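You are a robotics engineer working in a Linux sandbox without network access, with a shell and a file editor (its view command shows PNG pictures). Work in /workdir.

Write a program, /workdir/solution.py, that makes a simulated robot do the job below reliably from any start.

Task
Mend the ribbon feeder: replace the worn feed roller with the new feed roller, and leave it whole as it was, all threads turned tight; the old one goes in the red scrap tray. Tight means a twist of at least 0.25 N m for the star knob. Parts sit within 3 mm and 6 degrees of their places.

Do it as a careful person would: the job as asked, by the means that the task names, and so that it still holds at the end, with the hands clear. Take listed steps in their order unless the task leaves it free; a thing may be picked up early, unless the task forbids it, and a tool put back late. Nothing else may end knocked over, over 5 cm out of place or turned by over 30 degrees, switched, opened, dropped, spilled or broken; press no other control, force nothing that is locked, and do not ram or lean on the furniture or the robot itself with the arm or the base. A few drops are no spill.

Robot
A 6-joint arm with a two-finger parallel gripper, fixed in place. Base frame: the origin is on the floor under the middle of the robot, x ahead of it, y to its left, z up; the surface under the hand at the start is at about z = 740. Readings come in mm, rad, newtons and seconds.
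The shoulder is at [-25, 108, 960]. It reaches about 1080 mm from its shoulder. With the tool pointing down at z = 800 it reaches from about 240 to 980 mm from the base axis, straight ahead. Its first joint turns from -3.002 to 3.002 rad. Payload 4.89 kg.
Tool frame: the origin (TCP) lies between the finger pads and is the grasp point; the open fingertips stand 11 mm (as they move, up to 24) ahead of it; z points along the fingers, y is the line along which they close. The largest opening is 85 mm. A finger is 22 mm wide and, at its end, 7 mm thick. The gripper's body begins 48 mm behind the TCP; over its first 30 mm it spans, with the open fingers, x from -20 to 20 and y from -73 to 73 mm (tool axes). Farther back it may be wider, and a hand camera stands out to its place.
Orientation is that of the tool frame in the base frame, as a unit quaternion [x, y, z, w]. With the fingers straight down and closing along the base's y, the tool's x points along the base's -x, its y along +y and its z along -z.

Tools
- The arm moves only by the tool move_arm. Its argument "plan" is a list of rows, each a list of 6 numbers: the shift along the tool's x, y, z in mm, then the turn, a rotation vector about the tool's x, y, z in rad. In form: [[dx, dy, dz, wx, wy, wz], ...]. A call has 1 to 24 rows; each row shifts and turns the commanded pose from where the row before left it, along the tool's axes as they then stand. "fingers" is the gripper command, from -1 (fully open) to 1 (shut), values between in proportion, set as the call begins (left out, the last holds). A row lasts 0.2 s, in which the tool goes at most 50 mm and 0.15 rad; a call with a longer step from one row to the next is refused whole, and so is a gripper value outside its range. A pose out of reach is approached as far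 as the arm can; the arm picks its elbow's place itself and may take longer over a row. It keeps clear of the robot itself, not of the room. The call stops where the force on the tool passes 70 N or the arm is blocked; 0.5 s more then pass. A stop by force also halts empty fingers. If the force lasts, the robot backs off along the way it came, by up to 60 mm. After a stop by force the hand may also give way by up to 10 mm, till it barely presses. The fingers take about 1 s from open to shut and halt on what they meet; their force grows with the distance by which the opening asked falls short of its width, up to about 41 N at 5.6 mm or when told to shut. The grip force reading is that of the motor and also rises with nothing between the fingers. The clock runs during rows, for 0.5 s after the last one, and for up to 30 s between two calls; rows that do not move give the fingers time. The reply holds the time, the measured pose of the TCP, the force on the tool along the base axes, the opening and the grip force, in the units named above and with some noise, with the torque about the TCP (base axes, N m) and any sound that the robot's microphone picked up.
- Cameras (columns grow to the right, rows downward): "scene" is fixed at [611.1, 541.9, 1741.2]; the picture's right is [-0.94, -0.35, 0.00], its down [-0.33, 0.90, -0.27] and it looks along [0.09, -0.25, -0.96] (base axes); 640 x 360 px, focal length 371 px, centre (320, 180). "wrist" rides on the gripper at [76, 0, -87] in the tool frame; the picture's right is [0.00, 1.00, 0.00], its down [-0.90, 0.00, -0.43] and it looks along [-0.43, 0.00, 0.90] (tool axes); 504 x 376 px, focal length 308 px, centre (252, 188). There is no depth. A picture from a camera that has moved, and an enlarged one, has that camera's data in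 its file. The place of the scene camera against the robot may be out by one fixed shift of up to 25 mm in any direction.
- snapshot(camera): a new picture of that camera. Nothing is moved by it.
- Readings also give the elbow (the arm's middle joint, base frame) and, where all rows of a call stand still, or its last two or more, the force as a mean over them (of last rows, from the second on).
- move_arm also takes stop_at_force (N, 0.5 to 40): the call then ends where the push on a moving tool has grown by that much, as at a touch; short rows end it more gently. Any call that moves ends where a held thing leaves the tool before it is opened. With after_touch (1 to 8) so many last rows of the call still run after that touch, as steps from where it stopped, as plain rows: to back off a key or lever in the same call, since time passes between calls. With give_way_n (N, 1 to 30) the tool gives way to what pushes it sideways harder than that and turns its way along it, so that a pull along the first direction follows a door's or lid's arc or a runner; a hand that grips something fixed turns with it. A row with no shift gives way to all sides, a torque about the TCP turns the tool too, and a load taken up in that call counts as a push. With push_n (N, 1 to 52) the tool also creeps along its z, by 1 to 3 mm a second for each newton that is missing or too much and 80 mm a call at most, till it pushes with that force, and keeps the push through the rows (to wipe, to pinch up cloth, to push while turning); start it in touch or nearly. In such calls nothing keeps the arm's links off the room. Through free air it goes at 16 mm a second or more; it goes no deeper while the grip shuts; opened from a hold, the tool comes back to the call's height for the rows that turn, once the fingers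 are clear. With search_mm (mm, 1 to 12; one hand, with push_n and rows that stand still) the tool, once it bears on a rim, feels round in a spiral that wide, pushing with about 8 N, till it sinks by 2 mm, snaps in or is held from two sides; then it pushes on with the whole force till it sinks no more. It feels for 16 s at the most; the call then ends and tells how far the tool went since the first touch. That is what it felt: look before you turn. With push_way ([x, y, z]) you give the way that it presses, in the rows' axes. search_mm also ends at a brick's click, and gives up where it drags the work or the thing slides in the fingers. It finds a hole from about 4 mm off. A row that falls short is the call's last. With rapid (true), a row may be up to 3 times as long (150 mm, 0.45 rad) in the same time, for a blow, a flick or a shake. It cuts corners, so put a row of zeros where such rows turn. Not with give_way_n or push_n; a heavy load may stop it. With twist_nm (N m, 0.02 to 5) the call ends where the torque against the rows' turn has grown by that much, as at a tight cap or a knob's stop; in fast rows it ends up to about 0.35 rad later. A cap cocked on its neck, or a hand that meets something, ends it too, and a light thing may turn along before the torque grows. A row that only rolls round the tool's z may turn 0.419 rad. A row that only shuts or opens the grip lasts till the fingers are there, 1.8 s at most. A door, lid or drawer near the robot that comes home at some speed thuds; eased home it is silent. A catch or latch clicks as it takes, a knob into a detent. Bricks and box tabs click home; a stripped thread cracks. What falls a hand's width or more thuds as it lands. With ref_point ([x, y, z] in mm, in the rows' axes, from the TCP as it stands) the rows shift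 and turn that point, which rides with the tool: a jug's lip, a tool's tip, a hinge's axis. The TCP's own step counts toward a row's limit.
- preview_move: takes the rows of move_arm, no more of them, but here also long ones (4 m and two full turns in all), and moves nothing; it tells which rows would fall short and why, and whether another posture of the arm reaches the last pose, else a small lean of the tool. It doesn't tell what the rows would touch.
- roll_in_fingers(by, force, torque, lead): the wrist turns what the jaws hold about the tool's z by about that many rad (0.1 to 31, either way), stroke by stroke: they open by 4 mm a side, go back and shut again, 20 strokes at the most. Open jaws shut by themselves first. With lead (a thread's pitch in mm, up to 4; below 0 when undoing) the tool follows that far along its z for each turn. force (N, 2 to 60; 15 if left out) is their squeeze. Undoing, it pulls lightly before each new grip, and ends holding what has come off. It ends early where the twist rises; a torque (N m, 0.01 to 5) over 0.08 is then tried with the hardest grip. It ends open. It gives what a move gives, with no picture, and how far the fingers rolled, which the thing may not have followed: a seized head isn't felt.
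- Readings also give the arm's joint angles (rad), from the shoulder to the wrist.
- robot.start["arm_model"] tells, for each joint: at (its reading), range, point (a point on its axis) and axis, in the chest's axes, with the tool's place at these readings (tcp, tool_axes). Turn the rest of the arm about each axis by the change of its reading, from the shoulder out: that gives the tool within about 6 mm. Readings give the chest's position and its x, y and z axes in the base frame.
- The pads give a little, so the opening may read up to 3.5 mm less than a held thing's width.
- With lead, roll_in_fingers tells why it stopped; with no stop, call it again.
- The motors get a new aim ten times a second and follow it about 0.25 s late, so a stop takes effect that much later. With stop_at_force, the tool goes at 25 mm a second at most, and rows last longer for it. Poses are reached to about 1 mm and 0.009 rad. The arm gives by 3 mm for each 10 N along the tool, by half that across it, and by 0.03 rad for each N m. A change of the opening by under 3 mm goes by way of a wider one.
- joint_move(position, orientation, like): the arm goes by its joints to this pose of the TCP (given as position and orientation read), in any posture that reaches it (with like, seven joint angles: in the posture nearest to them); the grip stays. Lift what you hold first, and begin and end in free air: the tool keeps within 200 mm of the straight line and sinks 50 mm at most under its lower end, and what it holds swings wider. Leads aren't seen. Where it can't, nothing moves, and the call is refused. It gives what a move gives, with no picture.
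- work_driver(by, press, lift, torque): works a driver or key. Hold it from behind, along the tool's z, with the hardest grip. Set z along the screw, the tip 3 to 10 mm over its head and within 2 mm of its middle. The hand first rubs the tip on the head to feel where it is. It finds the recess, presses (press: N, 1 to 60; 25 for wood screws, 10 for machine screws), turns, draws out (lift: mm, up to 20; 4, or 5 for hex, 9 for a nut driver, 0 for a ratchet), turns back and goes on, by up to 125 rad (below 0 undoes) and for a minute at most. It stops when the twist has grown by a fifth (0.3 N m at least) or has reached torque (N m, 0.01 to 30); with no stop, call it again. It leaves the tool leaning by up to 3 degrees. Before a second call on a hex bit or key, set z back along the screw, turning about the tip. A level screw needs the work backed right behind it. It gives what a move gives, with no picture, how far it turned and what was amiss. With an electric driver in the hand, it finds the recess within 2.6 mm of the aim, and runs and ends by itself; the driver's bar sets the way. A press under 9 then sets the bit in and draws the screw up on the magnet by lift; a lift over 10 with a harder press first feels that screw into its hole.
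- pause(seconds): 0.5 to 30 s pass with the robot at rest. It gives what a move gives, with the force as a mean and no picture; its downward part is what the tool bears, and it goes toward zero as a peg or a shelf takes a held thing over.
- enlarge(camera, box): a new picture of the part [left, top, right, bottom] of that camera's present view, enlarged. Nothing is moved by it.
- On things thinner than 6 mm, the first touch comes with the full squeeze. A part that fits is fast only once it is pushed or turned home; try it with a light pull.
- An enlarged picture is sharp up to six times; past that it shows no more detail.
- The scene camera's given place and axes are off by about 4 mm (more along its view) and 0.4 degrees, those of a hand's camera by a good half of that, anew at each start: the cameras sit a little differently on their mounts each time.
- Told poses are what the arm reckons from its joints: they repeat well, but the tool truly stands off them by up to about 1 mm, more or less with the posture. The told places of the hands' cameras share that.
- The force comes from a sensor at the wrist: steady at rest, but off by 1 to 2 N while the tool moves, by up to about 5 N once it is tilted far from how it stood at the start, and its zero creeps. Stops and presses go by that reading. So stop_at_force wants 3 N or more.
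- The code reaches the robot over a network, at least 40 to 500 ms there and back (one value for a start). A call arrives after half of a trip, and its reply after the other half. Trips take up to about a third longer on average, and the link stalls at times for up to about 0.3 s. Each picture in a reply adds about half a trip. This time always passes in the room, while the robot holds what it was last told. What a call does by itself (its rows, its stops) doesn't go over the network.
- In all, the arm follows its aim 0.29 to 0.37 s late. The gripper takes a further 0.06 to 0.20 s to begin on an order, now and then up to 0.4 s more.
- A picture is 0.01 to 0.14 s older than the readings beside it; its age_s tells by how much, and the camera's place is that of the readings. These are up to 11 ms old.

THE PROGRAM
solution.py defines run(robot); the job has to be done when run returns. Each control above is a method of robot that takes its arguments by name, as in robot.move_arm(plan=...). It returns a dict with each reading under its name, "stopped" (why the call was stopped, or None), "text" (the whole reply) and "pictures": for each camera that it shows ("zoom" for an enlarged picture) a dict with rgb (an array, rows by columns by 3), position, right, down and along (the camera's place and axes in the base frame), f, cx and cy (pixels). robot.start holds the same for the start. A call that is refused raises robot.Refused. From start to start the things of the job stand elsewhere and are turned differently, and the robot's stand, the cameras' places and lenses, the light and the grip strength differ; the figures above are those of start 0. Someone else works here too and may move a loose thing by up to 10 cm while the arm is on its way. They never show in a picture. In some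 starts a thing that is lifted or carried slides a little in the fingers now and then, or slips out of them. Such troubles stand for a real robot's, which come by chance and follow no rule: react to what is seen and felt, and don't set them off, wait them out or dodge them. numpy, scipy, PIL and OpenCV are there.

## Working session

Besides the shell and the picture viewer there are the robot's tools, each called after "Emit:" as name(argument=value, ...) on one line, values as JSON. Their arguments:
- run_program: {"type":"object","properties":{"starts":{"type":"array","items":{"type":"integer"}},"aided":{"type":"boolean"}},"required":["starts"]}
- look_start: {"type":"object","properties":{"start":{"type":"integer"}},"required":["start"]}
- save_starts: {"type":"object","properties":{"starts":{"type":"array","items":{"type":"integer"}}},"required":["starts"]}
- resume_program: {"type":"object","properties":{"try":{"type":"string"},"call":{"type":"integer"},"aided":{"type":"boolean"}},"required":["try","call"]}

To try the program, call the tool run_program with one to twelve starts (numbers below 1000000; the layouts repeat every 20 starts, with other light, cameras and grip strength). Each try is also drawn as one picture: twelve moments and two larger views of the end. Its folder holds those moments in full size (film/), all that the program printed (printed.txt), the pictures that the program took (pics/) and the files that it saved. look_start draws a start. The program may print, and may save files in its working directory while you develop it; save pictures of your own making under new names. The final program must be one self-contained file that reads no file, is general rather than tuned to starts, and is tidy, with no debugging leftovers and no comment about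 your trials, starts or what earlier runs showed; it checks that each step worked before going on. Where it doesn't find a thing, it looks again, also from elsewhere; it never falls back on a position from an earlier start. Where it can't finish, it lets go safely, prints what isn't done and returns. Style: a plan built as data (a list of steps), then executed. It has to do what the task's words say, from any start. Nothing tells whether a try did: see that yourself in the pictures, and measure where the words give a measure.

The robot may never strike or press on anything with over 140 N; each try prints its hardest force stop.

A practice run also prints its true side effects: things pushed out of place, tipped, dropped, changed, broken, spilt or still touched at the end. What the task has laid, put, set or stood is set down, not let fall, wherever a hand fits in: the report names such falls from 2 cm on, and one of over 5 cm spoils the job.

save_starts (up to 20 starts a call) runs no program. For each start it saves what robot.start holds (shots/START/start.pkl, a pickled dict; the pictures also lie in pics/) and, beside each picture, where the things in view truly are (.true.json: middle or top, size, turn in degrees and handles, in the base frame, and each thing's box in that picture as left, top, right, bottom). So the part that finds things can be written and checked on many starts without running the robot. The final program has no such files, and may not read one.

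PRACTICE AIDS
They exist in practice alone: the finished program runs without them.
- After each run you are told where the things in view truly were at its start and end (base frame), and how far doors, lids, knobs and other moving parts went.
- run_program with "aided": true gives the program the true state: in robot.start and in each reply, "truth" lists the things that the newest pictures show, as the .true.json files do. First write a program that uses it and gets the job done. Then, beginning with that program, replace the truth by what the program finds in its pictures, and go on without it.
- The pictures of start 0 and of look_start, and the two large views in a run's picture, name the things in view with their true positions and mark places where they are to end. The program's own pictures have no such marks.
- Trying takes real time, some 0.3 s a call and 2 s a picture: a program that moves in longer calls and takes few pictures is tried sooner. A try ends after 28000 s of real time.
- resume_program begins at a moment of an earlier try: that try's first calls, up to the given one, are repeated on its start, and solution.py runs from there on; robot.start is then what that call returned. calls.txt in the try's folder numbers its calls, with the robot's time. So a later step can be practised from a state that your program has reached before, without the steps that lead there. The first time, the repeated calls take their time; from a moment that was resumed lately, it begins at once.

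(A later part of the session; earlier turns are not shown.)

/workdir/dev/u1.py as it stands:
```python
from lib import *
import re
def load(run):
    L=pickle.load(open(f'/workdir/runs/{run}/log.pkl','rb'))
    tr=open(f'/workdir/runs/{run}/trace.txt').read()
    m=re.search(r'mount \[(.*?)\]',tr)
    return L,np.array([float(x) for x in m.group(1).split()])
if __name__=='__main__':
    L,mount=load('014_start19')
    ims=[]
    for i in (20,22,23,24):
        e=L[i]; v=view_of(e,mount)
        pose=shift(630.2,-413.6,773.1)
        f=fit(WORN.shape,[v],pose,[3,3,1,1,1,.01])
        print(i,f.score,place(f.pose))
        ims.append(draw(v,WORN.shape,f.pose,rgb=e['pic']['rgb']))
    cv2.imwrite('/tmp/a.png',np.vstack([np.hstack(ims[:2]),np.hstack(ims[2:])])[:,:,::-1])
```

```bash
cd /workdir && sed -n 1,330p dev/p3_job.py
```

```text
# ------------------------------------------------------------------ the parts

@dataclass(frozen=True, eq=False)
class Part:
    """A loose part. Its origin is its middle, and z points up as it sits in the feeder."""
    name: str
    shape: Callable
    hull: np.ndarray       # points that span it
    twin: float            # the turn about z after which it looks the same; 0 if it is round
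    attitudes: np.ndarray  # the ways in which it may lie at a hint
    grips: np.ndarray      # the tool's poses on it
    doubles: tuple         # other poses, from its own, for which one picture may mistake it
    seat: tuple            # its place in the feeder
    rise: float            # how far above its seat it leaves its pins
    push: float            # the force that takes it over their chamfers, N
    hints: Callable        # finds poses in a picture near which it may lie
    warmth: tuple          # the range of its tint, from green or blue to red
    sure: float            # the score from which a fit counts

    def box(self, margin=0.0):
        return self.hull.min(0) - margin, self.hull.max(0) + margin

    def lowest(self, pose):
        return carry(pose, self.hull)[:, 2].min()

    def width(self, grip):
        return np.ptp(self.hull @ grip[:3, 1])

    def turned(self, pose):
        """The pose, turned about its own axis in each way that leaves the part the same."""
        return chains([pose], turns("z", range(0, 360, self.twin or 6)))


def grips_round(cores, holds, spin_step, rolls=(0,)):
    """Grips from all sides on points in a part, with the TCP these distances short of them."""
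    return chains([shift(*core) for core in cores], turns("z", range(0, 360, spin_step)), turns("x", rolls),
                  turns("y", range(0, 360, 10)), [shift(z=hold) @ DOWN for hold in holds])


KNOB = Part("the star knob", knob_edges, twin=60,
            hull=np.vstack([circle(0, 0, z, knob_radius(np.radians(range(0, 360, 10)), z)) for z in (-12.9, -1, 12.9)]),
            attitudes=chains(turns("z", range(0, 360, 24)), turns("x", (0, 30, 64, 90, 150, 180)), turns("z", (0, 30))),
            grips=grips_round([(0, 0, 6)], (8.5, 12, 16, 20, 24), 30),
            doubles=(shift(z=12) @ turn(x=180),), seat=(-60, 0, 79), rise=10, push=6,
            hints=partial(blobs, radius=18, trait=darkness), warmth=(-0.06, 0.08), sure=0.6)
BRIDGE = Part("the bridge", bridge_edges, twin=360, hull=grid(np.linspace(-76, 76, 9), [-15, 15], [-6, 6]),
              attitudes=chains(turns("z", (0, 180)), turns("y", (0, -12, 12)), turns("x", range(-90, 90, 30))),
              grips=grips_round(grid(range(-60, 61, 10), [0], [0]), (20.5, 23.5), 180, (0, -90, 90)),
              doubles=(turn(z=180),), seat=(0, 0, 60), rise=22, push=6,
              hints=partial(bars, length=152), warmth=(-0.15, 0.08), sure=0.73)
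WORN = Part("the worn roller", partial(roller_edges, cue=ANY), twin=0,
            hull=np.vstack([circle(0, 0, z, 24.9, 72) for z in (-17, 17)]),
            attitudes=chains(turns("z", range(0, 360, 24)), turns("x", (0, 22, 45, 68, 90))),
            grips=grips_round([(0, 0, 0)], (14, 18, 22, 26, 32), 6),
            doubles=(), seat=(16.6, 0, 33), rise=51, push=10,
            hints=partial(blobs, radius=25, trait=partial(likeness, warmth=0.085)), warmth=(0.02, 0.17), sure=0.55)
NEW = replace(WORN, name="the new roller", shape=partial(roller_edges, cue=RED),
              hints=partial(blobs, radius=25, trait=partial(likeness, warmth=0.33)), warmth=(0.17, 1.0))

KNOB_GRIP = KNOB.grips[0]  # from straight above, on two flats
PLAY = 14.0     # how much wider than a part the fingers open
LEAD_IN = 7.4   # the knob's height above its seat where the thread begins
STROKE = 240.0  # of the wrist on the knob: a whole number of lobes
CLIMB = 1.25 * STROKE / 360  # of the knob in one stroke
TIGHT = 0.55    # N m, well above the twist asked for
CARRY = 90.0    # the height of a carried part's underside above the table
CRUISE, OVERHEAD = 135.0, 320.0  # heights of the empty hand
NEAR, LOOSE = (3, 3, 1.5, 1.5, 1.5, 4), (6, 6, 6, 8, 8, 8)  # doubts along and about a part's axes


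def recognise(part, views, guess, doubt):
    """The part's fit near a guess, or None if its edges or its colour are not there."""
    found = fit(part.shape, views, guess, np.multiply(doubt, [1, 1, 1, 1, 1, part.twin > 0]), guess)
    colours = views[-1].sample(views[-1].project(carry(found.pose, 0.7 * part.hull))[None])
    if found.score < part.sure or not part.warmth[0] < np.median(tint(colours, WARM)) < part.warmth[1]:
        return None
    freer = recognise(part, views, found.pose, LOOSE) if doubt is NEAR and found.score < 0.85 else None
    return freer if freer and freer.score > found.score + 0.1 else found


def near(part, view, guess, doubt):
    """Look for the part close to a guessed pose."""
    if part is KNOB:
        poses = chains([guess], turns("z", range(0, 60, 10)))
        guess = best_guesses(part.shape, view, poses, grid([-2, 0, 2], [-2, 0, 2], [0]))[0]
    return recognise(part, [view], guess, doubt)


def search(part, view, feeder, last):
    """The part's fits, in whatever way it lies, at each hint of it in a picture. Clear finds and
    those near its last place come first."""
    def in_sight(pose):
        return view.shows(carry(pose, part.hull)).mean() > 0.9

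    eye, table = place(view.camera), feeder[2, 3]
    coarse, fine = (grid(steps, steps, [0]) for steps in (range(-20, 21, 4), range(-3, 4)))
    hints = part.hints(view, shift(*place(view.tool)[:2], table + 30), 450)
    order = np.argsort([rank + apart(hint, last) / 25 for rank, hint in enumerate(hints)])
    finds = []
    for hint in [feeder @ shift(*part.seat)] + [hints[k] for k in order[:12]]:
        ray = place(hint) - eye
        low, *high = (placed(hint, eye + ray * (table + height - eye[2]) / ray[2]) for height in (15, 45, 75))
        spots = [low] + [spot for spot in high if clearance([place(spot)], [(feeder, OVER_PLATE)]) < 0]
        guesses = best_guesses(part.shape, view, filter(in_sight, chains(spots, part.attitudes)), coarse)
        guesses = best_guesses(part.shape, view, guesses, fine, reach=1.0)
        fits = [recognise(part, [view], guess, LOOSE) for guess in guesses[:10]]
        finds.append(sorted((found for found in fits if found and in_sight(found.pose)), key=lambda f: -f.score))
    finds = sorted(filter(None, finds), key=lambda fits: apart(fits[0].pose, last) / 2000 - fits[0].score)
    return [fits for k, fits in enumerate(finds) if all(apart(fits[0].pose, other[0].pose) > 4 for other in finds[:k])]


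def triangulate(part, first, second, pose):
    """The part's fit in two pictures, from a pose that is right in the first but for its distance."""
    depths = np.outer(np.arange(-60, 61, 3), unit(place(first.camera) - place(pose)))
    found = recognise(part, [first, second], best_guesses(part.shape, second, [pose], depths)[0], LOOSE)
    return found if found and found.score > part.sure + 0.04 else None


# ------------------------------------------------------------------ the job

class Job:
    """What is known of the bench, and the skills that the plan's steps are made of."""

    def __init__(self, robot):
        self.robot, self.arm = robot, Arm(robot)
        self.table = ROUGH_TABLE_Z
        self.mount = np.zeros(6)
        self.scene = self.feeder = self.tray = self.bare = None
        self.view = None      # the newest picture
        self.sighting = None  # the picture in which a part was last found
        self.places = {}      # where each part was last seen or put
        self.seats = {}       # where the parts were seen to sit before they were taken off
        self.spots = []       # free places on the table
        self.misses = []      # the tool's poses in grips that came to nothing
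        self.fallen = set()   # parts that slipped and have not been in the fingers since
        self.held = self.in_hand = None
        self.tight = False

    # ---- getting about and looking

    def clear_of_feeder(self, tool):
        """The pose, lifted till the hand and what it holds pass over the feeder."""
        if self.held:
            return shift(z=max(0.0, self.table + CARRY - self.held.lowest(tool @ self.in_hand))) @ tool
        return raised(tool, self.table + CRUISE)

    def travel(self, goal):
        """Go to a pose by way of a height that clears the feeder."""
        start, end = self.clear_of_feeder(self.arm.aim), self.clear_of_feeder(goal)
        high = max(start[2, 3], end[2, 3])
        self.arm.go(start, within_reach(raised(start, high)), within_reach(raised(end, high)), end, goal)

    def look(self, goal=None):
        if goal is not None:
            self.travel(goal)
        picture = self.robot.snapshot(camera="wrist")["pictures"]["wrist"]
        self.view = View(picture, self.mount, self.arm.pose, self.arm.opening)
        if self.feeder is not None and not self.withdrawn():
            for box in UPRIGHTS:
                self.view.cover(self.feeder, *box)
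        return self.view

    def scan(self, middle):
        """Pictures from high up: over a place, then from round about it."""
        axes = placed(turn(z=bearing(middle - SHOULDER)), [*middle[:2], self.table + OVERHEAD])
        for offset in sorted([*grid([0, -200, 200], [0, -300, 300], [0]), *grid([-150], [-150, 150], [0])], key=norm):
            goal = within_reach(upright(carry(axes, offset)))
            if reachable(goal):
                self.travel(goal)
                self.arm.open(85)
                yield self.look()

    def scan_for(self, size, cue):
        """Pictures from high up, beginning where the scene camera shows such a rectangle."""
        for _, pose in rectangles(self.scene, shift(500, 0, self.table + 20), 950, size, cue)[:1]:
            yield from self.scan(place(pose))
        yield from self.scan(np.array([600.0, 0.0, self.table]))

    def survey(self, _):
        """Find the feeder, and from several views of it learn how the wrist camera truly sits."""
        self.scene = View(self.robot.snapshot(camera="scene")["pictures"]["scene"])
        for view in self.scan_for((310, 130), GREEN):
            plates = rectangles(view, shift(*place(view.tool)[:2], self.table + 12), 450, (310, 130), GREEN)
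            fits = [fit(feeder_edges, [view], plate @ turn(z=flip) @ shift(-30, 0, -12), [8, 8, 4, .3, .3, 3],
                        reaches=(10, 6, 4, 3, 2)) for _, plate in plates[:2] for flip in (0, 180)]
            best = max(fits, key=lambda found: found.score, default=None)
            if best and best.score > 0.75:
                return self.calibrate(view, best.pose)
        raise Mishap("the feeder is not to be seen")

    def calibrate(self, overview, feeder):
        middle = carry(feeder, [30, 0, 12])
        views = [overview]
        for roll, lean, back in ((0, 0, 0), (0, -15, -10), (90, 20, 25), (-90, 20, 25)):
            views.append(self.look(within_reach(upright(middle, roll) @ turn(y=lean) @ shift(back, 0, -165))))
        found = fit(feeder_edges, views, feeder, [5, 5, 5, .15, .15, 2], mount_doubt=[2.5] * 3 + [0.3] * 3)
        if found.score < 0.6:
            raise Mishap("the views of the feeder do not agree")
        self.feeder, self.mount, self.table = levelled(found.pose), found.mount, found.pose[2, 3]
        border = carry(self.feeder, loop(block([-150, -90, 0], [210, 90, 0])[[0, 2, 6, 4]], 5, ANY)[:, :3])
        self.bare = np.median(overview.sample(overview.project(border[overview.shows(border)])[None])[0], axis=0)
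        self.places = {part: self.seat_of(part) for part in (KNOB, BRIDGE, WORN)}

    def seat_of(self, part):
        return self.seats.get(part.seat, self.feeder @ shift(*part.seat))

    def settled(self, part, pose):
        """The pose, made level and brought down on the table or the tray's floor if it is nearly so."""
        pose = levelled(pose) if tilt_of(pose) < 4 else pose
        gap = part.lowest(pose) - self.table - TRAY_FLOOR * self.in_tray(part, pose)
        return shift(z=-gap) @ pose if gap < 5 else pose

    def close_look(self, part, pose, doubt):
        """The part's fit in a picture from above a pose."""
        at = [*place(pose)[:2], max(self.table + CRUISE, pose[2, 3] + 75)]
        roll = posture(placed(self.arm.aim, at))[1]
        return near(part, self.look(within_reach(upright(at, np.clip(roll, -150, 150)))), pose, doubt)

    def locate(self, part):
        """The part's pose, looked for first where it was last and then farther afield."""
        last = self.places.get(part, self.feeder)
        found = (part in self.places and self.close_look(part, last, NEAR)) or self.seek(part, last)
        flip = part is not KNOB and tilt_of(found.pose) > 90  # only the knob has a top and a bottom
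        self.places[part], self.sighting = self.settled(part, found.pose @ turn(x=180 * flip)), self.view
        return self.places[part]

    def look_aslant(self, first, pose):
        """A picture of a pose from high up, taken from well to the side of the first, both ways."""
        above = upright([*place(pose)[:2], self.table + OVERHEAD])
        goals = [within_reach(above @ shift(x, y)) for x, y in grid([-40, 110], [-90, 90])]
        return self.look(max(goals, key=lambda goal: reachable(goal) * abs(place(inv(first.tool) @ goal)[:2].prod())))

    def seek(self, part, last):
        """Search from high up. A find has to show from a second place too, and to rest on something."""
        def gap(found):
            return clearance(carry(found.pose, part.hull), [(self.feeder, GROUND + UPRIGHTS)] + self.other_things(part))

        for view in self.scan(place(last)):
            for fits in search(part, view, self.feeder, last)[:3]:
                second = self.look_aslant(view, fits[0].pose)
                poses = chains([found.pose for found in fits], [np.eye(4), *part.doubles])
                fits = filter(None, (triangulate(part, view, second, pose) for pose in poses))
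                fits = [found for found in fits if -6 < gap(found) < (40 if self.over_plate(part, found.pose) else 10)]
                best = max(fits, key=lambda found: found.score - 0.02 * abs(gap(found)), default=None)
                found = best and self.close_look(part, best.pose, LOOSE)
                if found:
                    return found
        raise Mishap(f"{part.name} is not to be seen")

    def spot_tray(self, view):
        middle = shift(*place(view.tool)[:2], self.table + 25)
        guesses = [pose @ shift(z=-25) for _, pose in rectangles(view, middle, 450, (130, 130), RED)[:2]]
        for guess in ([] if self.tray is None else [self.tray]) + guesses:
            found = fit(tray_edges, [view], guess, [6, 6, .3, .1, .1, 3], reaches=(10, 6, 4, 3, 2))
            if found.score > 0.6:
                self.tray = found.pose
                return True
        return False

    def free_spots(self, part):
        """Poses on the bare table beside the feeder with room for the part and the fingers, the best first."""
        side = np.copysign(1, carry(inv(self.feeder), SHOULDER)[1])
        best = self.feeder @ shift(part.seat[0] * 2 + 30, side * 125)
        room = (2 * int((part.hull[:, 0].max() + 30) / 3) + 1, 2 * 17 + 1)
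        for view in self.scan(place(best)):
            places, marks = clutter(view, best, 240, self.bare)
            crowded = cv2.blur(np.nan_to_num(marks, nan=1.0), room, borderType=cv2.BORDER_REPLICATE) > 0.003
            cost = np.where(crowded, np.inf, norm(places - place(best), axis=2))
            spots = []
            while len(spots) < 3 and cost.min() < 200:
                at = places[np.unravel_index(cost.argmin(), cost.shape)]
                cost[norm(places - at, axis=2) < 80] = np.inf
                if reachable(upright([*at[:2], self.table + CRUISE])):
                    spots.append(placed(self.feeder, at))
            if spots:
                return spots
        raise Mishap("there is no free place on the table")

    # ---- what the steps check

    def surveyed(self, _):
        return self.feeder is not None

    def on_seat(self, part, pose, height=0.0):
        """Whether a pose is that of the part on its seat, or that high above it."""
        error = inv(shift(z=height) @ self.seat_of(part)) @ pose
        return norm(place(error)) < 2.5 and (norm(turn_of(error)) if part is BRIDGE else tilt_of(error)) < 4

    def on_stud(self, pose):
        return any(self.on_seat(KNOB, pose, height) for height in np.linspace(0, LEAD_IN - 1, 5))

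    def over_plate(self, part, pose):
        return clearance(carry(pose, part.hull), [(self.feeder, OVER_PLATE)]) < 0

    def in_tray(self, part, pose):
        return self.tray is not None and (abs(carry(inv(self.tray) @ pose, part.hull)) < 65).all()

    def seated(self, part):
        return self.on_seat(part, self.locate(part)) and part not in self.fallen

    def aside(self, part):
        return not self.over_plate(part, self.locate(part))

    def scrapped(self, part):
        return self.in_tray(part, self.locate(part)) and part not in self.fallen

    def tightened(self, part):
        return self.seated(part) and self.tight

    def withdrawn(self, _=None):
        return self.arm.pose[2, 3] > self.table + OVERHEAD - 10

    # ---- taking hold

    def other_things(self, part):
        """The tray and the other parts, as solids."""
        parts = [(pose, [other.box()]) for other, pose in self.places.items() if other is not part]
        return parts + ([] if self.tray is None else [(self.tray, TRAY)])

    def strain(self, part, pose, grip):
        """How cramped it is for the hand, and how hard on the arm, to hold a part at a pose."""
        tool, width = pose @ grip, part.width(grip)
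        hand = carry(tool, hand_points(width, width + PLAY))
        room = clearance(hand, [(self.feeder, UPRIGHTS + PINS + GUIDE + BOLTS)] + self.other_things(part))
        squeeze = 1.0 - min(room, clearance(hand, [(self.feeder, GROUND)]))
        leaning_out = max(0.0, tool[:2, 2] @ unit((SHOULDER - place(tool))[:2]))
        return (1000 * (not reachable(tool)) + 50 * max(0.0, squeeze) + max(0.0, 7 - room)
                + 10 * leaning_out + abs(posture(tool)[1]) / 90)
```

```bash
cd /workdir && sed -n '331,$p' dev/p3_job.py; cat dev/p9_debug.py dev/p9_drop.py
```

```text
    def best_grip(self, part):
        pose = self.places[part]
        middle = shift(*place(pose)[:2], self.table)
        self.sighting.cover(pose, *part.box(3))
        self.sighting.cover(self.feeder, *GROUND[0])
        marks = cv2.blur(np.nan_to_num(clutter(self.sighting, middle, 120, self.bare)[1]), (5, 5))

        def drawbacks(grip):
            tool, width, skew = pose @ grip, part.width(grip), tilt_of(grip @ DOWN)
            hand = carry(inv(middle) @ tool, hand_points(width, width + PLAY))
            x, y = np.clip(hand[hand[:, 2] < 60, :2] / 3 + 40.5, 0, 80).astype(int).T
            missed = sum(norm(turn_of(inv(tool) @ miss)) < 25 for miss in self.misses if apart(tool, miss) < 20)
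            return (self.strain(part, pose, grip) + 0.3 * marks[y, x].sum() + 10 * missed
                    + 30 * (skew > 1) + skew + 0.1 * tilt_of(tool @ DOWN)
                    + 20 * max(0.0, -grip[2, 0])            # the camera dips when the part is stood upright
                    + 1.5 * norm(place(grip))               # the hold is shallow
                    + 3 * width * (part is KNOB)            # the pads meet the tips of two lobes
                    + (1 + grip[0, 0]) * (part is BRIDGE))  # the camera is on the motor's side

        leans = np.array([tilt_of(tool) for tool in pose @ part.grips @ DOWN])
        return min(part.grips[leans < max(35, leans.min() + 3)], key=drawbacks)

    def straddle(self, part, grip):
        """Bring the open fingers round the part, watching in case it is moved."""
        pose = self.places[part]
        approach = grip @ shift(z=carry(inv(grip), part.hull)[:, 2].min() - 30)
        self.misses.append(pose @ grip)
        self.arm.open(part.width(grip) + PLAY)
        self.travel(self.clear_of_feeder(pose @ approach))
        for stage in (approach, grip):
            if not self.arm.feel(pose @ stage, 6):
                raise Mishap(f"the hand met something on its way to {part.name}")
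            found = recognise(part, [self.look()], pose, NEAR)
            if not found or apart(found.pose, pose) > 5 or norm(turn_of(inv(pose) @ found.pose)) > 15:
                raise Mishap(f"{part.name} is no longer where it was")
            pose = self.places[part] = self.settled(part, found.pose)
            if apart(self.arm.pose, pose @ stage) > 1.3:
                self.arm.go(pose @ stage)
        if self.on_seat(part, pose):
            self.seats.setdefault(part.seat, pose)

    def shut_on(self, part, grip):
        self.arm.shut()
        if not -4 < self.arm.opening - part.width(grip) < 1.5:
            raise Mishap(f"the fingers did not shut on {part.name} as they should")
        self.misses.clear()
        self.fallen.discard(part)

    def pick_up(self, part):
        """Take hold of the part, with a place in mind where it can be put down."""
        self.spots = self.free_spots(part)
        if part is KNOB and self.on_stud(self.places[part]):
            return self.unscrew()
        grip = self.best_grip(part)
        self.straddle(part, grip)
        self.shut_on(part, grip)
        self.held, self.in_hand = part, inv(self.arm.pose) @ self.places[part]

    def lift(self):
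        """Draw the held part straight up to carrying height."""
        for _ in range(4):
            if self.arm.feel(self.clear_of_feeder(self.arm.aim), 12):
                return
            self.arm.give_way()
        part = self.held
        self.let_go()
        raise Mishap(f"{part.name} sticks")

    def check_grip(self):
        """See how the held part sits in the fingers now. Tells whether it could be seen."""
        part, view = self.held, self.look()
        guess, doubt = view.tool @ self.in_hand, [3, 1, 3, 1, 4, 1.5 if part.twin else 0.01]
        found = fit(part.shape, [view], guess, doubt, view.tool)
        if found.score < part.sure + 0.15:
            poses = [nudged(guess, [0, 0, sunk, 0, pivot, 0], view.tool)
                     for sunk in range(-6, 19, 3) for pivot in range(-30, 31, 5)]
            guess = best_guesses(part.shape, view, poses, np.outer(np.arange(-14, 14.1, 1), view.tool[:3, 0]))[0]
            found = max(found, fit(part.shape, [view], guess, doubt, view.tool), key=lambda other: other.score)
        if found.score > part.sure:
            self.in_hand = inv(view.tool) @ found.pose
        view.cover(view.tool @ self.in_hand, *part.box(1.5))
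        return found.score > part.sure

    def require_straight(self):
        """A part that sits askew in the fingers is put down and taken anew."""
        most_skew, most_offset = (3, 3.5) if self.held is KNOB else (12, 15)
        if tilt_of(DOWN @ self.in_hand) > most_skew or norm(self.in_hand[:2, 3]) > most_offset:
            raise Mishap(f"{self.held.name} sits askew in the fingers")

    # ---- putting down

    def easiest(self, poses):
        """Of these poses for the held part, one that is upright, near the first and easy to get to."""
        grip = inv(self.in_hand)
        return min(poses, key=lambda pose: self.strain(self.held, pose, grip) + 0.5 * tilt_of(pose)
                   + 0.1 * apart(pose, poses[0]) + norm(turn_of(inv(self.arm.aim) @ pose @ grip)) / 60)

    def stances(self, spot):
        """Poses of the held part on a spot, from as it hangs to as upright as the wrist can tilt it."""
        hanging = placed(DOWN @ self.in_hand, [0, 0, 0])
        axis = unit(np.cross(hanging[:3, 2], UP))
        poses = [turn(*angle * axis) @ hanging for angle in np.unique(np.minimum(range(0, 51, 10), tilt_of(hanging)))]
        poses = [shift(z=-self.held.lowest(pose)) @ inv(levelled(pose)) @ pose for pose in poses]
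        return chains([spot], turns("z", range(0, 360, 180 if self.held is BRIDGE else 15)), poses)

    def carry_over(self, pose):
        """Carry the held part till it is above a pose. Tells whether its seat in the fingers could be seen."""
        self.lift()
        self.travel(self.clear_of_feeder(pose @ inv(self.in_hand)))
        return self.check_grip()

    def lower(self, pose, gently=6.0, force=4.5):
        """Lower the held part till something bears it. Tells how far above the pose that was."""
        tool = pose @ inv(self.in_hand)
        self.arm.go(placed(tool, [*place(tool)[:2], self.arm.aim[2, 3]]))
        short = np.inf
        for _ in range(8):
            self.arm.feel(placed(self.arm.aim, [*place(self.arm.aim)[:2], tool[2, 3] - 6]), force, gently + 6)
            before, short = short, self.arm.pose[2, 3] - tool[2, 3]
            if short < 1.2 or short > before - 0.4:
                break
            self.arm.give_way()
        return short

    def let_go(self):
        """Open the fingers, back them off and take them up."""
        if self.held:
            self.places[self.held], self.held = self.arm.pose @ self.in_hand, None
        if self.arm.grip is not None:
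            self.arm.release()
        backed = self.arm.aim @ shift(z=-np.clip(self.table + CRUISE - self.arm.aim[2, 3], 0, 30))
        self.arm.go(backed, self.clear_of_feeder(backed))

    def set_down(self):
        """Put the held part on a free spot, where it should come to stand upright."""
        part = self.held
        for spot in self.spots:
            self.carry_over(self.easiest(self.stances(spot)))
            if self.lower(self.easiest(self.stances(spot))) < 4:
                break
        self.let_go()
        self.places[part] = self.settled(part, levelled(self.places[part]))

    def thread_on(self, pose):
        """Lower the held part over its pins, to a pose on its seat or above it."""
        part = self.held
        height = pose[2, 3] - self.seat_of(part)[2, 3]
        for offset in 1.2 * np.array([(0, 0), (0, 0), (1, 0), (-1, 0), (0, 1), (0, -1)]):
            if not self.carry_over(pose):
                raise Mishap(f"{part.name} is not to be seen in the fingers")
            self.require_straight()
            short = self.lower(shift(*offset) @ pose, part.rise - height + 4, part.push)
            if short < 1.4 and self.check_grip() and self.on_seat(part, self.arm.pose @ self.in_hand, height):
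                return
        raise Mishap(f"{part.name} does not go on")

    def recover(self):
        """Put down whatever is still held, and take the open hand clear."""
        if self.held and self.arm.slipped():
            self.fallen.add(self.held)
        elif self.held:
            self.set_down()
        self.let_go()

    # ---- the knob

    def knob_for(self, roll, poses, grip):
        """The knob's pose at which a grip has the wrist's roll nearest to an angle."""
        return min(poses, key=lambda pose: abs(posture(pose @ grip)[1] - roll))

    def straddle_knob(self, roll):
        """Bring the fingers round two flats of the knob, with the wrist's roll near that angle."""
        self.places[KNOB] = self.knob_for(roll, KNOB.turned(self.places[KNOB]), KNOB_GRIP)
        self.straddle(KNOB, KNOB_GRIP)

    def unscrew(self):
        """Turn the knob stroke by stroke under a light pull, till the pull is gone."""
        self.straddle_knob(STROKE / 2)
        for _ in range(16):
            unloaded = self.arm.load
            self.shut_on(KNOB, KNOB_GRIP)
            if not self.arm.roll(STROKE, CLIMB + 4, rest=3):
                raise Mishap("the knob does not turn")
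            self.places[KNOB] = self.arm.pose @ inv(KNOB_GRIP)
            if self.arm.load > unloaded - 3.5:
                self.held, self.in_hand = KNOB, inv(KNOB_GRIP)
                return
            self.arm.release()
            self.arm.roll(-STROKE, -4)
        raise Mishap("the knob does not come off")

    def start_thread(self):
        """Set the held knob on the stud and turn it, till a light pull no longer lifts it."""
        on_lead_in = chains([shift(z=LEAD_IN) @ self.seat_of(KNOB)], turns("z", range(0, 360, 5)))
        for _ in range(3):
            self.lift()
            unloaded = self.arm.load
            self.thread_on(self.knob_for(-STROKE / 2, on_lead_in, inv(self.in_hand)))
            self.arm.send([shift(z=-1.5) @ self.arm.aim])
            self.arm.roll(-STROKE, -CLIMB)
            self.arm.send([placed(self.arm.aim, [*place(self.arm.aim)[:2], self.arm.pose[2, 3] + 4.5])] * 4)
            if self.arm.load < unloaded - 4:
                self.arm.send([shift(z=-4.5) @ self.arm.aim])
                return self.let_go()
        raise Mishap("the knob's thread does not take")

    def run_down(self):
        """Turn the knob stroke by stroke till it comes down on the bridge."""
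        self.straddle_knob(-STROKE / 2)
        for _ in range(14):
            self.shut_on(KNOB, KNOB_GRIP)
            free = self.arm.roll(-STROKE, -CLIMB, twist_nm=0.12)
            self.places[KNOB] = self.arm.pose @ inv(KNOB_GRIP)
            if not free:
                return self.let_go()
            self.arm.release()
            self.arm.roll(STROKE)
        raise Mishap("the knob does not come down on the bridge")

    # ---- the steps

    def set_aside(self, part):
        self.pick_up(part)
        self.set_down()

    def scrap(self, part):
        if not any(self.spot_tray(view) for view in self.scan_for((130, 130), RED)):
            raise Mishap("the tray is not to be seen")
        self.pick_up(part)
        for _ in range(3):
            self.require_straight()
            tray = self.tray
            floor = [tray @ shift(x, y, TRAY_FLOOR + 17) for x, y in grid([0, -20, 20], [0, -20, 20])]
            pose = self.easiest(chains(floor, turns("z", range(0, 360, 15))))
            self.carry_over(pose)
            if not self.spot_tray(self.view):
                break
            if apart(tray, self.tray) < 6 and self.lower(pose) < 4:
                return self.let_go()
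        raise Mishap("the way into the tray is not clear")

    def refit(self, part):
        self.pick_up(part)
        self.require_straight()
        self.thread_on(self.easiest(part.turned(self.seat_of(part))))
        self.let_go()

    def screw_on(self, part):
        self.pick_up(part)
        self.require_straight()
        self.start_thread()
        if not self.on_stud(self.locate(part)):
            raise Mishap("the knob is not on the stud")
        self.run_down()

    def tighten(self, part):
        """Turn the knob on in small steps, till two readings running show the twist."""
        self.straddle_knob(-STROKE / 2)
        slack, twists = self.arm.twist, [0.0, 0.0]
        self.shut_on(part, KNOB_GRIP)
        while min(twists[-2:]) < TIGHT and self.arm.opening < self.arm.grip + 1.5 and reachable(self.arm.aim):
            self.arm.roll(-3 if max(twists[-2:]) > 0.1 else -6, rest=0)
            twists.append(self.arm.twist - slack)
        self.tight = max(map(min, zip(twists, twists[1:]))) > 0.4
        self.let_go()

    def withdraw(self, _):
        self.travel(within_reach(raised(self.arm.aim, self.table + OVERHEAD)))


# ------------------------------------------------------------------ the plan

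@dataclass(frozen=True)
class Step:
    aim: str
    act: Callable
    done: Callable
    part: Part = None


PLAN = [
    Step("find the feeder", Job.survey, Job.surveyed),
    Step("unscrew the star knob and set it aside", Job.set_aside, Job.aside, KNOB),
    Step("lift off the bridge and set it aside", Job.set_aside, Job.aside, BRIDGE),
    Step("put the worn roller in the scrap tray", Job.scrap, Job.scrapped, WORN),
    Step("put the new roller on the shaft", Job.refit, Job.seated, NEW),
    Step("put the bridge back on its pins", Job.refit, Job.seated, BRIDGE),
    Step("screw the star knob back on", Job.screw_on, Job.seated, KNOB),
    Step("tighten the star knob", Job.tighten, Job.tightened, KNOB),
]
FINALLY = Step("take the hand clear", Job.withdraw, Job.withdrawn)
ATTEMPTS = 12


def perform(job, step):
    """Work at a step till it is seen to be done. Tells whether it is."""
    for attempt in range(ATTEMPTS + 1):
        try:
            job.recover()
            if step.done(job, step.part):
                return True
            if attempt < ATTEMPTS:
                step.act(job, step.part)
        except (Mishap, job.robot.Refused) as mishap:
            print(f"{step.aim}: {mishap}")
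    return False


def run(robot):
    job = Job(robot)
    left = list(PLAN)
    while left and perform(job, left[0]):
        print(f"done: {left.pop(0).aim}")
    for step in left:
        print(f"NOT DONE: {step.aim}")
    perform(job, FINALLY)


# ---- development logging
import pickle as _pickle, time as _time, traceback as _tb
np.set_printoptions(precision=2, suppress=True, linewidth=200)
_LOG, _TRACE = [], []
def _note(*a):
    _TRACE.append(' '.join(str(x) for x in a))
def _p(T):
    return '%s y%.1f t%.1f' % (np.round(place(T), 1), bearing(T[:3, 0]), tilt_of(T))
def _wrap_method(cls, name):
    f = getattr(cls, name)
    def g(self, *a, **k):
        _note('>', name, *[x.name for x in a if isinstance(x, Part)])
        r = f(self, *a, **k)
        if isinstance(r, (float, bool, np.floating, np.bool_)): _note('<', name, r)
        if name == 'check_grip': _note('  in_hand', place(self.in_hand).round(1), turn_of(self.in_hand @ DOWN).round(1), 'skew %.1f' % tilt_of(DOWN @ self.in_hand), 'at', _p(self.arm.pose @ self.in_hand))
        if name == 'calibrate': _note('  feeder', _p(self.feeder), 'mount', self.mount, 'bare', self.bare)
        if name == 'best_grip': _note('  grip spin %.0f skew %.0f d %.1f w %.1f strain %.1f tooltilt %.0f' % (bearing(-r[:3, 0]), tilt_of(r @ DOWN), norm(place(r)), a[0].width(r), self.strain(a[0], self.places[a[0]], r), tilt_of(self.places[a[0]] @ r @ DOWN)))
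        if name == 'easiest': _note('  easiest', _p(r), 'strain %.1f' % self.strain(self.held, r, inv(self.in_hand)), 'tooltilt %.0f' % tilt_of(r @ inv(self.in_hand) @ DOWN))
        if name == 'locate': _note('  located', _p(r))
        return r
    setattr(cls, name, g)
for _n in ('calibrate', 'locate', 'seek', 'free_spots', 'straddle', 'lift', 'check_grip', 'lower', 'let_go', 'thread_on', 'best_grip', 'easiest', 'set_down', 'unscrew', 'start_thread', 'run_down', 'spot_tray'):
    _wrap_method(Job, _n)
_QUIET = []
_search = search
def search(*a):
    _QUIET.append(1); t = _time.time()
    r = _search(*a); _QUIET.pop()
    _note('  search %.1fs' % (_time.time() - t), *['| %.2f %s' % (f[0].score, _p(f[0].pose)) for f in r[:4]])
    return r
_fit = fit
def fit(shape, views, guess, *a, **k):
    r = _fit(shape, views, guess, *a, **k)
    if r.score > 0.4 and not _QUIET: _note('  fit', getattr(shape, '__name__', 'roller'), '%.2f' % r.score, _p(r.pose), 'moved', (place(r.pose) - place(guess)).round(1))
    return r
class _Robot:
    def __init__(s, r): s.r, s.start, s.Refused, s.n, s.last = r, r.start, r.Refused, 0, r.start
    def move_arm(s, **k):
        s.n += 1
        try: r = s.r.move_arm(**k)
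        except s.r.Refused as e:
            _note('REFUSED', e, k); raise
        s.last = r
        T = shift(*r['position']); T[:3, :3] = Rotation.from_quat(r['orientation']).as_matrix()
        _note(s.n, 't', r['t'], len(k['plan']), {a: round(b, 2) for a, b in k.items() if a != 'plan'} or '', r['position'], 'y%.1f t%.1f j%.0f' % (bearing(-T[:3, 0]), tilt_of(T @ DOWN), np.degrees(r['joint angles'][6])), 'F', r.get('mean force', r['ft_force']), 'T', r['ft_torque'][2], 'w', r['grip_width'], (r['stopped'] or '')[:90], [(a, r[a]) for a in r if 'sound' in a or 'heard' in a] or '')
        return r
    def snapshot(s, camera):
        s.n += 1
        r = s.r.snapshot(camera=camera)
        _note(s.n, 'PIC', len(_LOG), camera)
        _LOG.append(dict(tag=str(s.n), pic=r['pictures'][camera], truth=r.get('truth'), state={a: s.last[a] for a in ('position', 'orientation', 'grip_width')}))
        return r
_run = run
_print = print
def print(*a):
    _note('##', *a)
    if not str(a[0]).startswith('done: ') or 'tighten' in a[0]: _print(*a)
def run(robot):
    try:
        _run(_Robot(robot))
    except Exception:
        _note(_tb.format_exc()); _print(_tb.format_exc()[-700:])
    finally:
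        open('trace.txt', 'w').write('\n'.join(_TRACE) + '\n')
        _pickle.dump(_LOG, open('log.pkl', 'wb'))

# ---- staged drops (development only)
_rng = []
_dropped = {}
_carry = Job.carry_over
def _carry_over(self, pose):
    if not _rng: _rng.append(np.random.default_rng(int(abs(self.mount[0]) * 1e6) % 100000))
    rng, part = _rng[0], self.held
    phase = (part.name, apart(pose, self.seat_of(part)) < 5)
    if phase not in _dropped and tilt_of(DOWN @ self.in_hand) < 5:
        _dropped[phase] = 1
        self.lift()
        goal = self.clear_of_feeder(pose @ inv(self.in_hand))
        share = rng.choice([0, 1, rng.uniform(), rng.uniform()])
        way = np.radians(rng.uniform(0, 360)); tilt = rng.uniform(0, 45 if part is not BRIDGE else 25)
        at = place(self.arm.aim) * (1 - share) + place(goal) * share + [*rng.uniform(-12, 12, 2), 0]
        tool = self.clear_of_feeder(nudged(placed(self.arm.aim, at), [0, 0, 0, tilt * np.cos(way), tilt * np.sin(way), 0]))
        self.arm.go(within_reach(tool))
        grip, self.arm.grip = self.arm.grip, None
        self.arm.send([self.arm.aim], fingers=-1.0)
        self.arm.send([self.arm.aim], fingers=1.0)
        self.arm.grip = grip
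        r = self.robot.snapshot(camera='scene')
        print('DROP', part.name, 'at', at.round(0), [(t['centre'], t.get('tilt')) for t in r['truth'] if part.name.split()[-1 if part in (KNOB, BRIDGE) else 1] in t['name']])
        raise Mishap('staged drop')
    return _carry(self, pose)
Job.carry_over = _carry_over
```

```bash
cd /workdir && grep -n "does not get" runs/025_start4/trace.txt | head -3; n=$(grep -n "does not get" runs/025_start4/trace.txt | head -1 | cut -d: -f1); sed -n "$((n-25)),$((n+3))p" runs/025_start4/trace.txt | cut -c1-220; cat dev/w1.py; ls runs/025_start4
```

```text
115:## unscrew the star knob and set it aside: the arm does not get where it is sent
138:## unscrew the star knob and set it aside: the arm does not get where it is sent
160:## unscrew the star knob and set it aside: the arm does not get where it is sent
> let_go
66 t 142.6 1 {'fingers': 0.62} [547.4, 199.2, 860.0] y146.7 t33.1 j-149 F [-0.13, -1.47, -0.35] T -0.09 w 16.1  
67 t 144.2 4  [555.5, 196.9, 874.7] y146.7 t33.1 j-149 F [-0.2, -0.9, -1.5] T -0.1 w 16.1  
> locate the star knob
68 t 147.1 11  [539.2, 201.4, 923.1] y156.9 t0.1 j-149 F [0.5, -0.55, 0.03] T 0.0 w 16.1  
69 PIC 11 wrist
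> seek the star knob
70 t 152.7 24  [539.5, 201.0, 1060.2] y15.6 t0.2 j-8 F [-0.1, -0.2, -0.2] T -0.01 w 16.1  
71 t 154.1 3  [539.5, 201.0, 1060.2] y8.1 t0.2 j-0 F [-0.02, -0.24, -0.41] T 0.0 w 16.1  
72 t 156.0 1 {'fingers': -1.0} [539.5, 201.0, 1060.2] y8.1 t0.2 j-0 F [0.15, -0.23, -0.28] T 0.0 w 85.2  
73 PIC 12 wrist
  search 43.5s | 0.78 [649.  355.8 755.7] y-178.6 t65.0 | 0.71 [621.7 308.1 755.1] y104.6 t66.1 | 0.61 [634.5 207.1 785.7] y-0.2 t90.9 | 0.76 [993.5 398.  754.8] y-178.5 t57.5
74 t 184.6 9  [655.3, 454.3, 1059.9] y19.9 t0.3 j7 F [-0.19, -0.26, 0.52] T 0.0 w 85.2  
75 PIC 13 wrist
  fit knob_edges 0.43 [624.8 329.9 810.5] y-173.1 t67.4 moved [-0.1 -4.4  4.3]
76 t 186.5 4  [634.2, 405.9, 1059.7] y16.6 t0.4 j8 F [-0.01, -0.49, -0.38] T 0.01 w 85.2  
77 PIC 14 wrist
78 t 189.7 10  [685.3, 122.5, 1060.4] y7.5 t0.2 j-8 F [-0.21, -0.66, -0.19] T -0.01 w 85.2  
79 PIC 15 wrist
80 t 192.8 11  [355.5, 124.3, 1060.2] y-2.1 t0.4 j1 F [-0.64, -0.31, -0.26] T 0.0 w 85.2  
81 PIC 16 wrist
  search 64.5s | 0.91 [345.7 351.  753.9] y-77.9 t91.2 | 0.63 [572.  157.2 751.9] y0.3 t92.5 | 0.60 [539.2 209.3 755.5] y69.2 t53.7
82 t 211.9 10  [254.5, 284.9, 1060.0] y21.8 t0.1 j11 F [-0.4, -0.5, -0.5] T -0.01 w 85.2  
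83 t 212.9 5  [254.6, 284.6, 1060.1] y21.7 t0.0 j11 F [0.2, -0.5, -0.2] T 0.0 w 85.2  
84 t 213.8 5  [254.6, 284.6, 1060.0] y21.7 t0.0 j11 F [0.2, -0.5, -0.1] T 0.01 w 85.2  
## unscrew the star knob and set it aside: the arm does not get where it is sent
> let_go
> locate the star knob
85 t 217.7 16  [539.4, 201.7, 923.1] y21.7 t0.0 j-14 F [0.31, -0.22, -0.36] T -0.01 w 85.2  
# planner check for the normal cases
from u1 import *
class R: start=dict(position=[420,454,1048],orientation=[0,1,0,0],ft_force=[0,0,0],ft_torque=[0,0,0],grip_width=85,stopped=None)
def job_of(run):
    L,mount=load(run); tr=open(f'/workdir/runs/{run}/trace.txt').read()
    m=re.search(r'  feeder \[(.*?)\] y(\S+).*bare \[(.*?)\]',tr)
    j=Job(R); j.feeder=shift(*[float(x) for x in m.group(1).split()])@turn(z=float(m.group(2))); j.table=j.feeder[2,3]; j.mount=mount
    j.bare=np.array([float(x) for x in m.group(3).split()]); j.places={p:j.seat_of(p) for p in (KNOB,BRIDGE,WORN)}
    return j,L,tr
def vw(j,e):
    v=view_of(e,j.mount)
    for b in UPRIGHTS if v.tool[2,3]<1040 else []: v.cover(j.feeder,*b)
    return v
def gs(g): return 'spin %.0f skew %.0f d %.1f'%(bearing(-g[:3,0]),tilt_of(g@DOWN),norm(place(g)))
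if __name__=='__main__':
    j,L,tr=job_of('015_start21')
    j.places={WORN:j.seat_of(WORN)}
    for spin in range(-48,49,6):
        g=turn(z=spin)@WORN.grips[0]; hand=carry(j.seat_of(WORN)@g,hand_points(49.8,69.8))
        print(spin,*['%.1f'%clearance(hand,[(j.feeder,b)]) for b in (UPRIGHTS,PINS,GUIDE,GROUND)],'%.1f'%j.strain(WORN,j.seat_of(WORN),g))
    for p in (KNOB,BRIDGE): print(p.name,p.width(p.grips[0]),j.strain(p,j.seat_of(p),p.grips[0]),len(p.grips),len(p.attitudes))
calls.txt
film
film.png
log.pkl
pics
printed.txt
solution.py
trace.txt
```

```bash
cd /workdir && n=$(grep -n "not to be seen" runs/025_start13/trace.txt | head -1 | cut -d: -f1); grep -n DROP runs/025_start13/trace.txt; sed -n "1,${n}p" runs/025_start13/trace.txt | grep -v "^[0-9]* t " | tail -75 | cut -c1-220
```

```text
87:## DROP the star knob at [718. 302. 856.] [([643.0, 349.0, 757.0], 90)]
144:## DROP the bridge at [735. 361. 856.] [([657.0, 365.0, 755.0], 90)]
120 PIC 31 wrist
122 PIC 32 wrist
  search 3.6s | 1.00 [665.9 364.5 755.2] y-91.4 t59.1
124 PIC 33 wrist
  fit bridge_edges 1.00 [660.6 363.9 755.6] y-90.3 t75.9 moved [-2.5 -0.9 -4.9]
  fit bridge_edges 0.51 [651.8 363.1 776.4] y89.7 t68.0 moved [-4.5 -2.4  2.6]
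  fit bridge_edges 0.51 [651.8 363.1 776.4] y89.7 t68.0 moved [-4.4 -2.3  2.5]
  fit bridge_edges 1.00 [660.7 363.9 755.6] y-90.3 t75.7 moved [-3.7 -0.7 -2.3]
  fit bridge_edges 0.90 [657.3 364.6 755.4] y89.8 t91.2 moved [-0.5  0.   1.1]
  fit bridge_edges 0.87 [657.2 364.7 755.4] y-90.2 t91.1 moved [-0.5  0.1  1.1]
  fit bridge_edges 0.87 [657.2 364.7 755.4] y-90.2 t89.0 moved [-0.6 -0.   1.2]
  fit bridge_edges 0.89 [657.3 364.6 755.4] y89.8 t88.7 moved [-0.5 -0.1  1.3]
126 PIC 34 wrist
  search 1.6s | 0.95 [1120.6  -15.3  759.7] y174.8 t87.8 | 0.90 [1132.1  -16.4  757.5] y-3.0 t91.2
128 PIC 35 wrist
  fit bridge_edges 0.70 [1143.5  -24.8  733.4] y176.1 t83.8 moved [-1.4 -0.6  2.9]
  fit bridge_edges 0.64 [1144.9  -25.   733.4] y-3.8 t83.5 moved [ 0.  -0.9  3. ]
  fit bridge_edges 0.63 [1154.2  -24.4  732.8] y176.7 t87.5 moved [ 1.2 -0.4 -0.4]
  fit bridge_edges 0.65 [1154.1  -24.3  732.8] y-3.3 t87.7 moved [ 1.2 -0.4 -0.4]
  fit bridge_edges 0.66 [1154.3  -24.4  732.6] y-3.4 t92.5 moved [ 1.4 -0.5 -0.6]
  fit bridge_edges 0.64 [1154.2  -24.4  732.8] y176.6 t92.4 moved [ 1.3 -0.4 -0.4]
  fit bridge_edges 0.66 [1154.5  -24.3  732.4] y176.6 t87.8 moved [ 1.1 -0.3 -0.2]
  fit bridge_edges 0.64 [1154.3  -24.3  732.7] y-3.3 t87.8 moved [ 0.9 -0.3 -0. ]
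  fit bridge_edges 0.63 [1154.3  -24.3  732.7] y-3.3 t92.3 moved [ 0.9 -0.3 -0. ]
  fit bridge_edges 0.65 [1154.3  -24.3  732.7] y176.7 t92.3 moved [ 0.9 -0.3 -0. ]
  fit bridge_edges 0.45 [1150.8  -30.2  736.6] y175.3 t67.6 moved [ 13.2  -4.9 -14.8]
  fit bridge_edges 0.45 [1150.9  -30.   736.5] y-4.7 t68.3 moved [ 13.3  -4.7 -15. ]
  fit bridge_edges 0.46 [1150.9  -30.5  736.6] y-4.8 t66.9 moved [ 12.8  -4.7 -13.7]
  fit bridge_edges 0.45 [1151.   -30.2  736.5] y175.2 t67.7 moved [ 12.9  -4.5 -13.8]
  fit bridge_edges 0.45 [1150.8  -30.2  736.7] y-4.8 t67.8 moved [ 13.2  -4.8 -14.8]
  fit bridge_edges 0.43 [1150.9  -29.6  736.4] y175.8 t69.1 moved [ 13.3  -4.2 -15.1]
130 PIC 36 wrist
  fit bridge_edges 0.58 [1155.2  -24.9  731.5] y-3.0 t92.9 moved [ 0.3 -0.3  0.6]
  fit bridge_edges 0.59 [1155.1  -24.8  731.6] y176.8 t92.8 moved [ 0.2 -0.2  0.7]
  fit bridge_edges 0.58 [1155.2  -24.9  731.4] y-3.1 t93.1 moved [ 0.3 -0.3  0.3]
  fit bridge_edges 0.58 [1155.1  -24.9  731.6] y176.7 t93.1 moved [ 0.2 -0.2  0.4]
  fit bridge_edges 0.59 [1155.3  -24.9  731.4] y176.9 t87.0 moved [ 0.4 -0.2  0.2]
  fit bridge_edges 0.58 [1155.1  -24.8  731.6] y-3.3 t86.9 moved [ 0.2 -0.2  0.4]
  fit bridge_edges 0.44 [1144.3  -30.8  733.5] y176.5 t62.8 moved [  6.7  -4.4 -13.4]
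  fit bridge_edges 0.43 [1143.3  -30.7  734.1] y-3.5 t63.1 moved [ 13.3  -7.2 -21.7]
  fit bridge_edges 0.44 [1143.4  -30.7  734.1] y-3.5 t63.2 moved [ 13.4  -7.2 -21.7]
  fit bridge_edges 0.44 [1144.2  -30.7  733.5] y176.5 t63.1 moved [  6.7  -4.3 -13.4]
  fit bridge_edges 0.59 [1155.2  -24.9  731.5] y177.0 t87.1 moved [ 0.3 -0.3  0.6]
  fit bridge_edges 0.59 [1155.1  -24.8  731.6] y-3.2 t87.1 moved [ 0.2 -0.2  0.7]
  fit bridge_edges 0.47 [1150.7  -30.9  736.8] y175.1 t66.0 moved [ 13.5  -5.7 -15.1]
  fit bridge_edges 0.48 [1150.3  -31.2  737.3] y-4.9 t65.4 moved [ 13.1  -6.  -14.6]
  fit bridge_edges 0.48 [1150.3  -31.2  737.3] y-4.9 t65.3 moved [ 13.1  -6.  -14.6]
  fit bridge_edges 0.46 [1150.6  -30.9  736.9] y175.1 t66.2 moved [ 13.4  -5.7 -15. ]
133 PIC 37 wrist
  search 6.2s | 0.87 [939.8 743.9 747.9] y16.6 t48.8
135 PIC 38 wrist
138 PIC 39 wrist
  search 4.3s | 0.89 [1116.6  -20.3  752.8] y-3.8 t90.9
140 PIC 40 wrist
  fit bridge_edges 0.87 [1139.8  -23.1  738.1] y-3.6 t92.5 moved [-0.2 -0.9  4.1]
  fit bridge_edges 0.86 [1139.7  -23.1  738.3] y176.3 t92.7 moved [-0.3 -0.9  4.2]
  fit bridge_edges 0.87 [1139.7  -23.1  738.2] y176.4 t87.7 moved [-0.3 -0.9  4.1]
  fit bridge_edges 0.86 [1139.6  -23.   738.4] y-3.7 t87.7 moved [-0.4 -0.8  4.3]
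  fit bridge_edges 0.78 [1140.3  -22.1  742. ] y-4.3 t89.0 moved [-2.2 -0.3 -5.6]
  fit bridge_edges 0.76 [1144.3  -22.2  743.7] y-4.8 t91.4 moved [ 1.8 -0.4 -4. ]
  fit bridge_edges 0.77 [1141.3  -22.1  742.1] y175.6 t90.8 moved [-1.1 -0.4 -5.6]
142 PIC 41 wrist
  search 2.7s | 0.74 [638.8 647.8 750.6] y83.6 t58.6
144 PIC 42 wrist
146 PIC 43 wrist
  search 2.2s
149 PIC 44 wrist
  search 1.6s | 0.76 [658.6 477.3 754.1] y-90.0 t89.7
151 PIC 45 wrist
  fit bridge_edges 0.44 [664.3 476.4 739.1] y-92.8 t89.0 moved [2.5 2.5 2.4]
  fit bridge_edges 0.41 [664.5 476.3 739.1] y87.0 t89.0 moved [2.7 2.4 2.4]
  fit bridge_edges 0.41 [664.3 476.3 739.1] y87.2 t91.0 moved [2.5 2.5 2.4]
  fit bridge_edges 0.43 [664.6 476.4 738.7] y-92.8 t91.1 moved [2.8 2.5 2.1]
  fit bridge_edges 0.42 [670.7 475.9 739.2] y89.4 t56.8 moved [1.8 2.2 1.6]
## lift off the bridge and set it aside: the bridge is not to be seen
```

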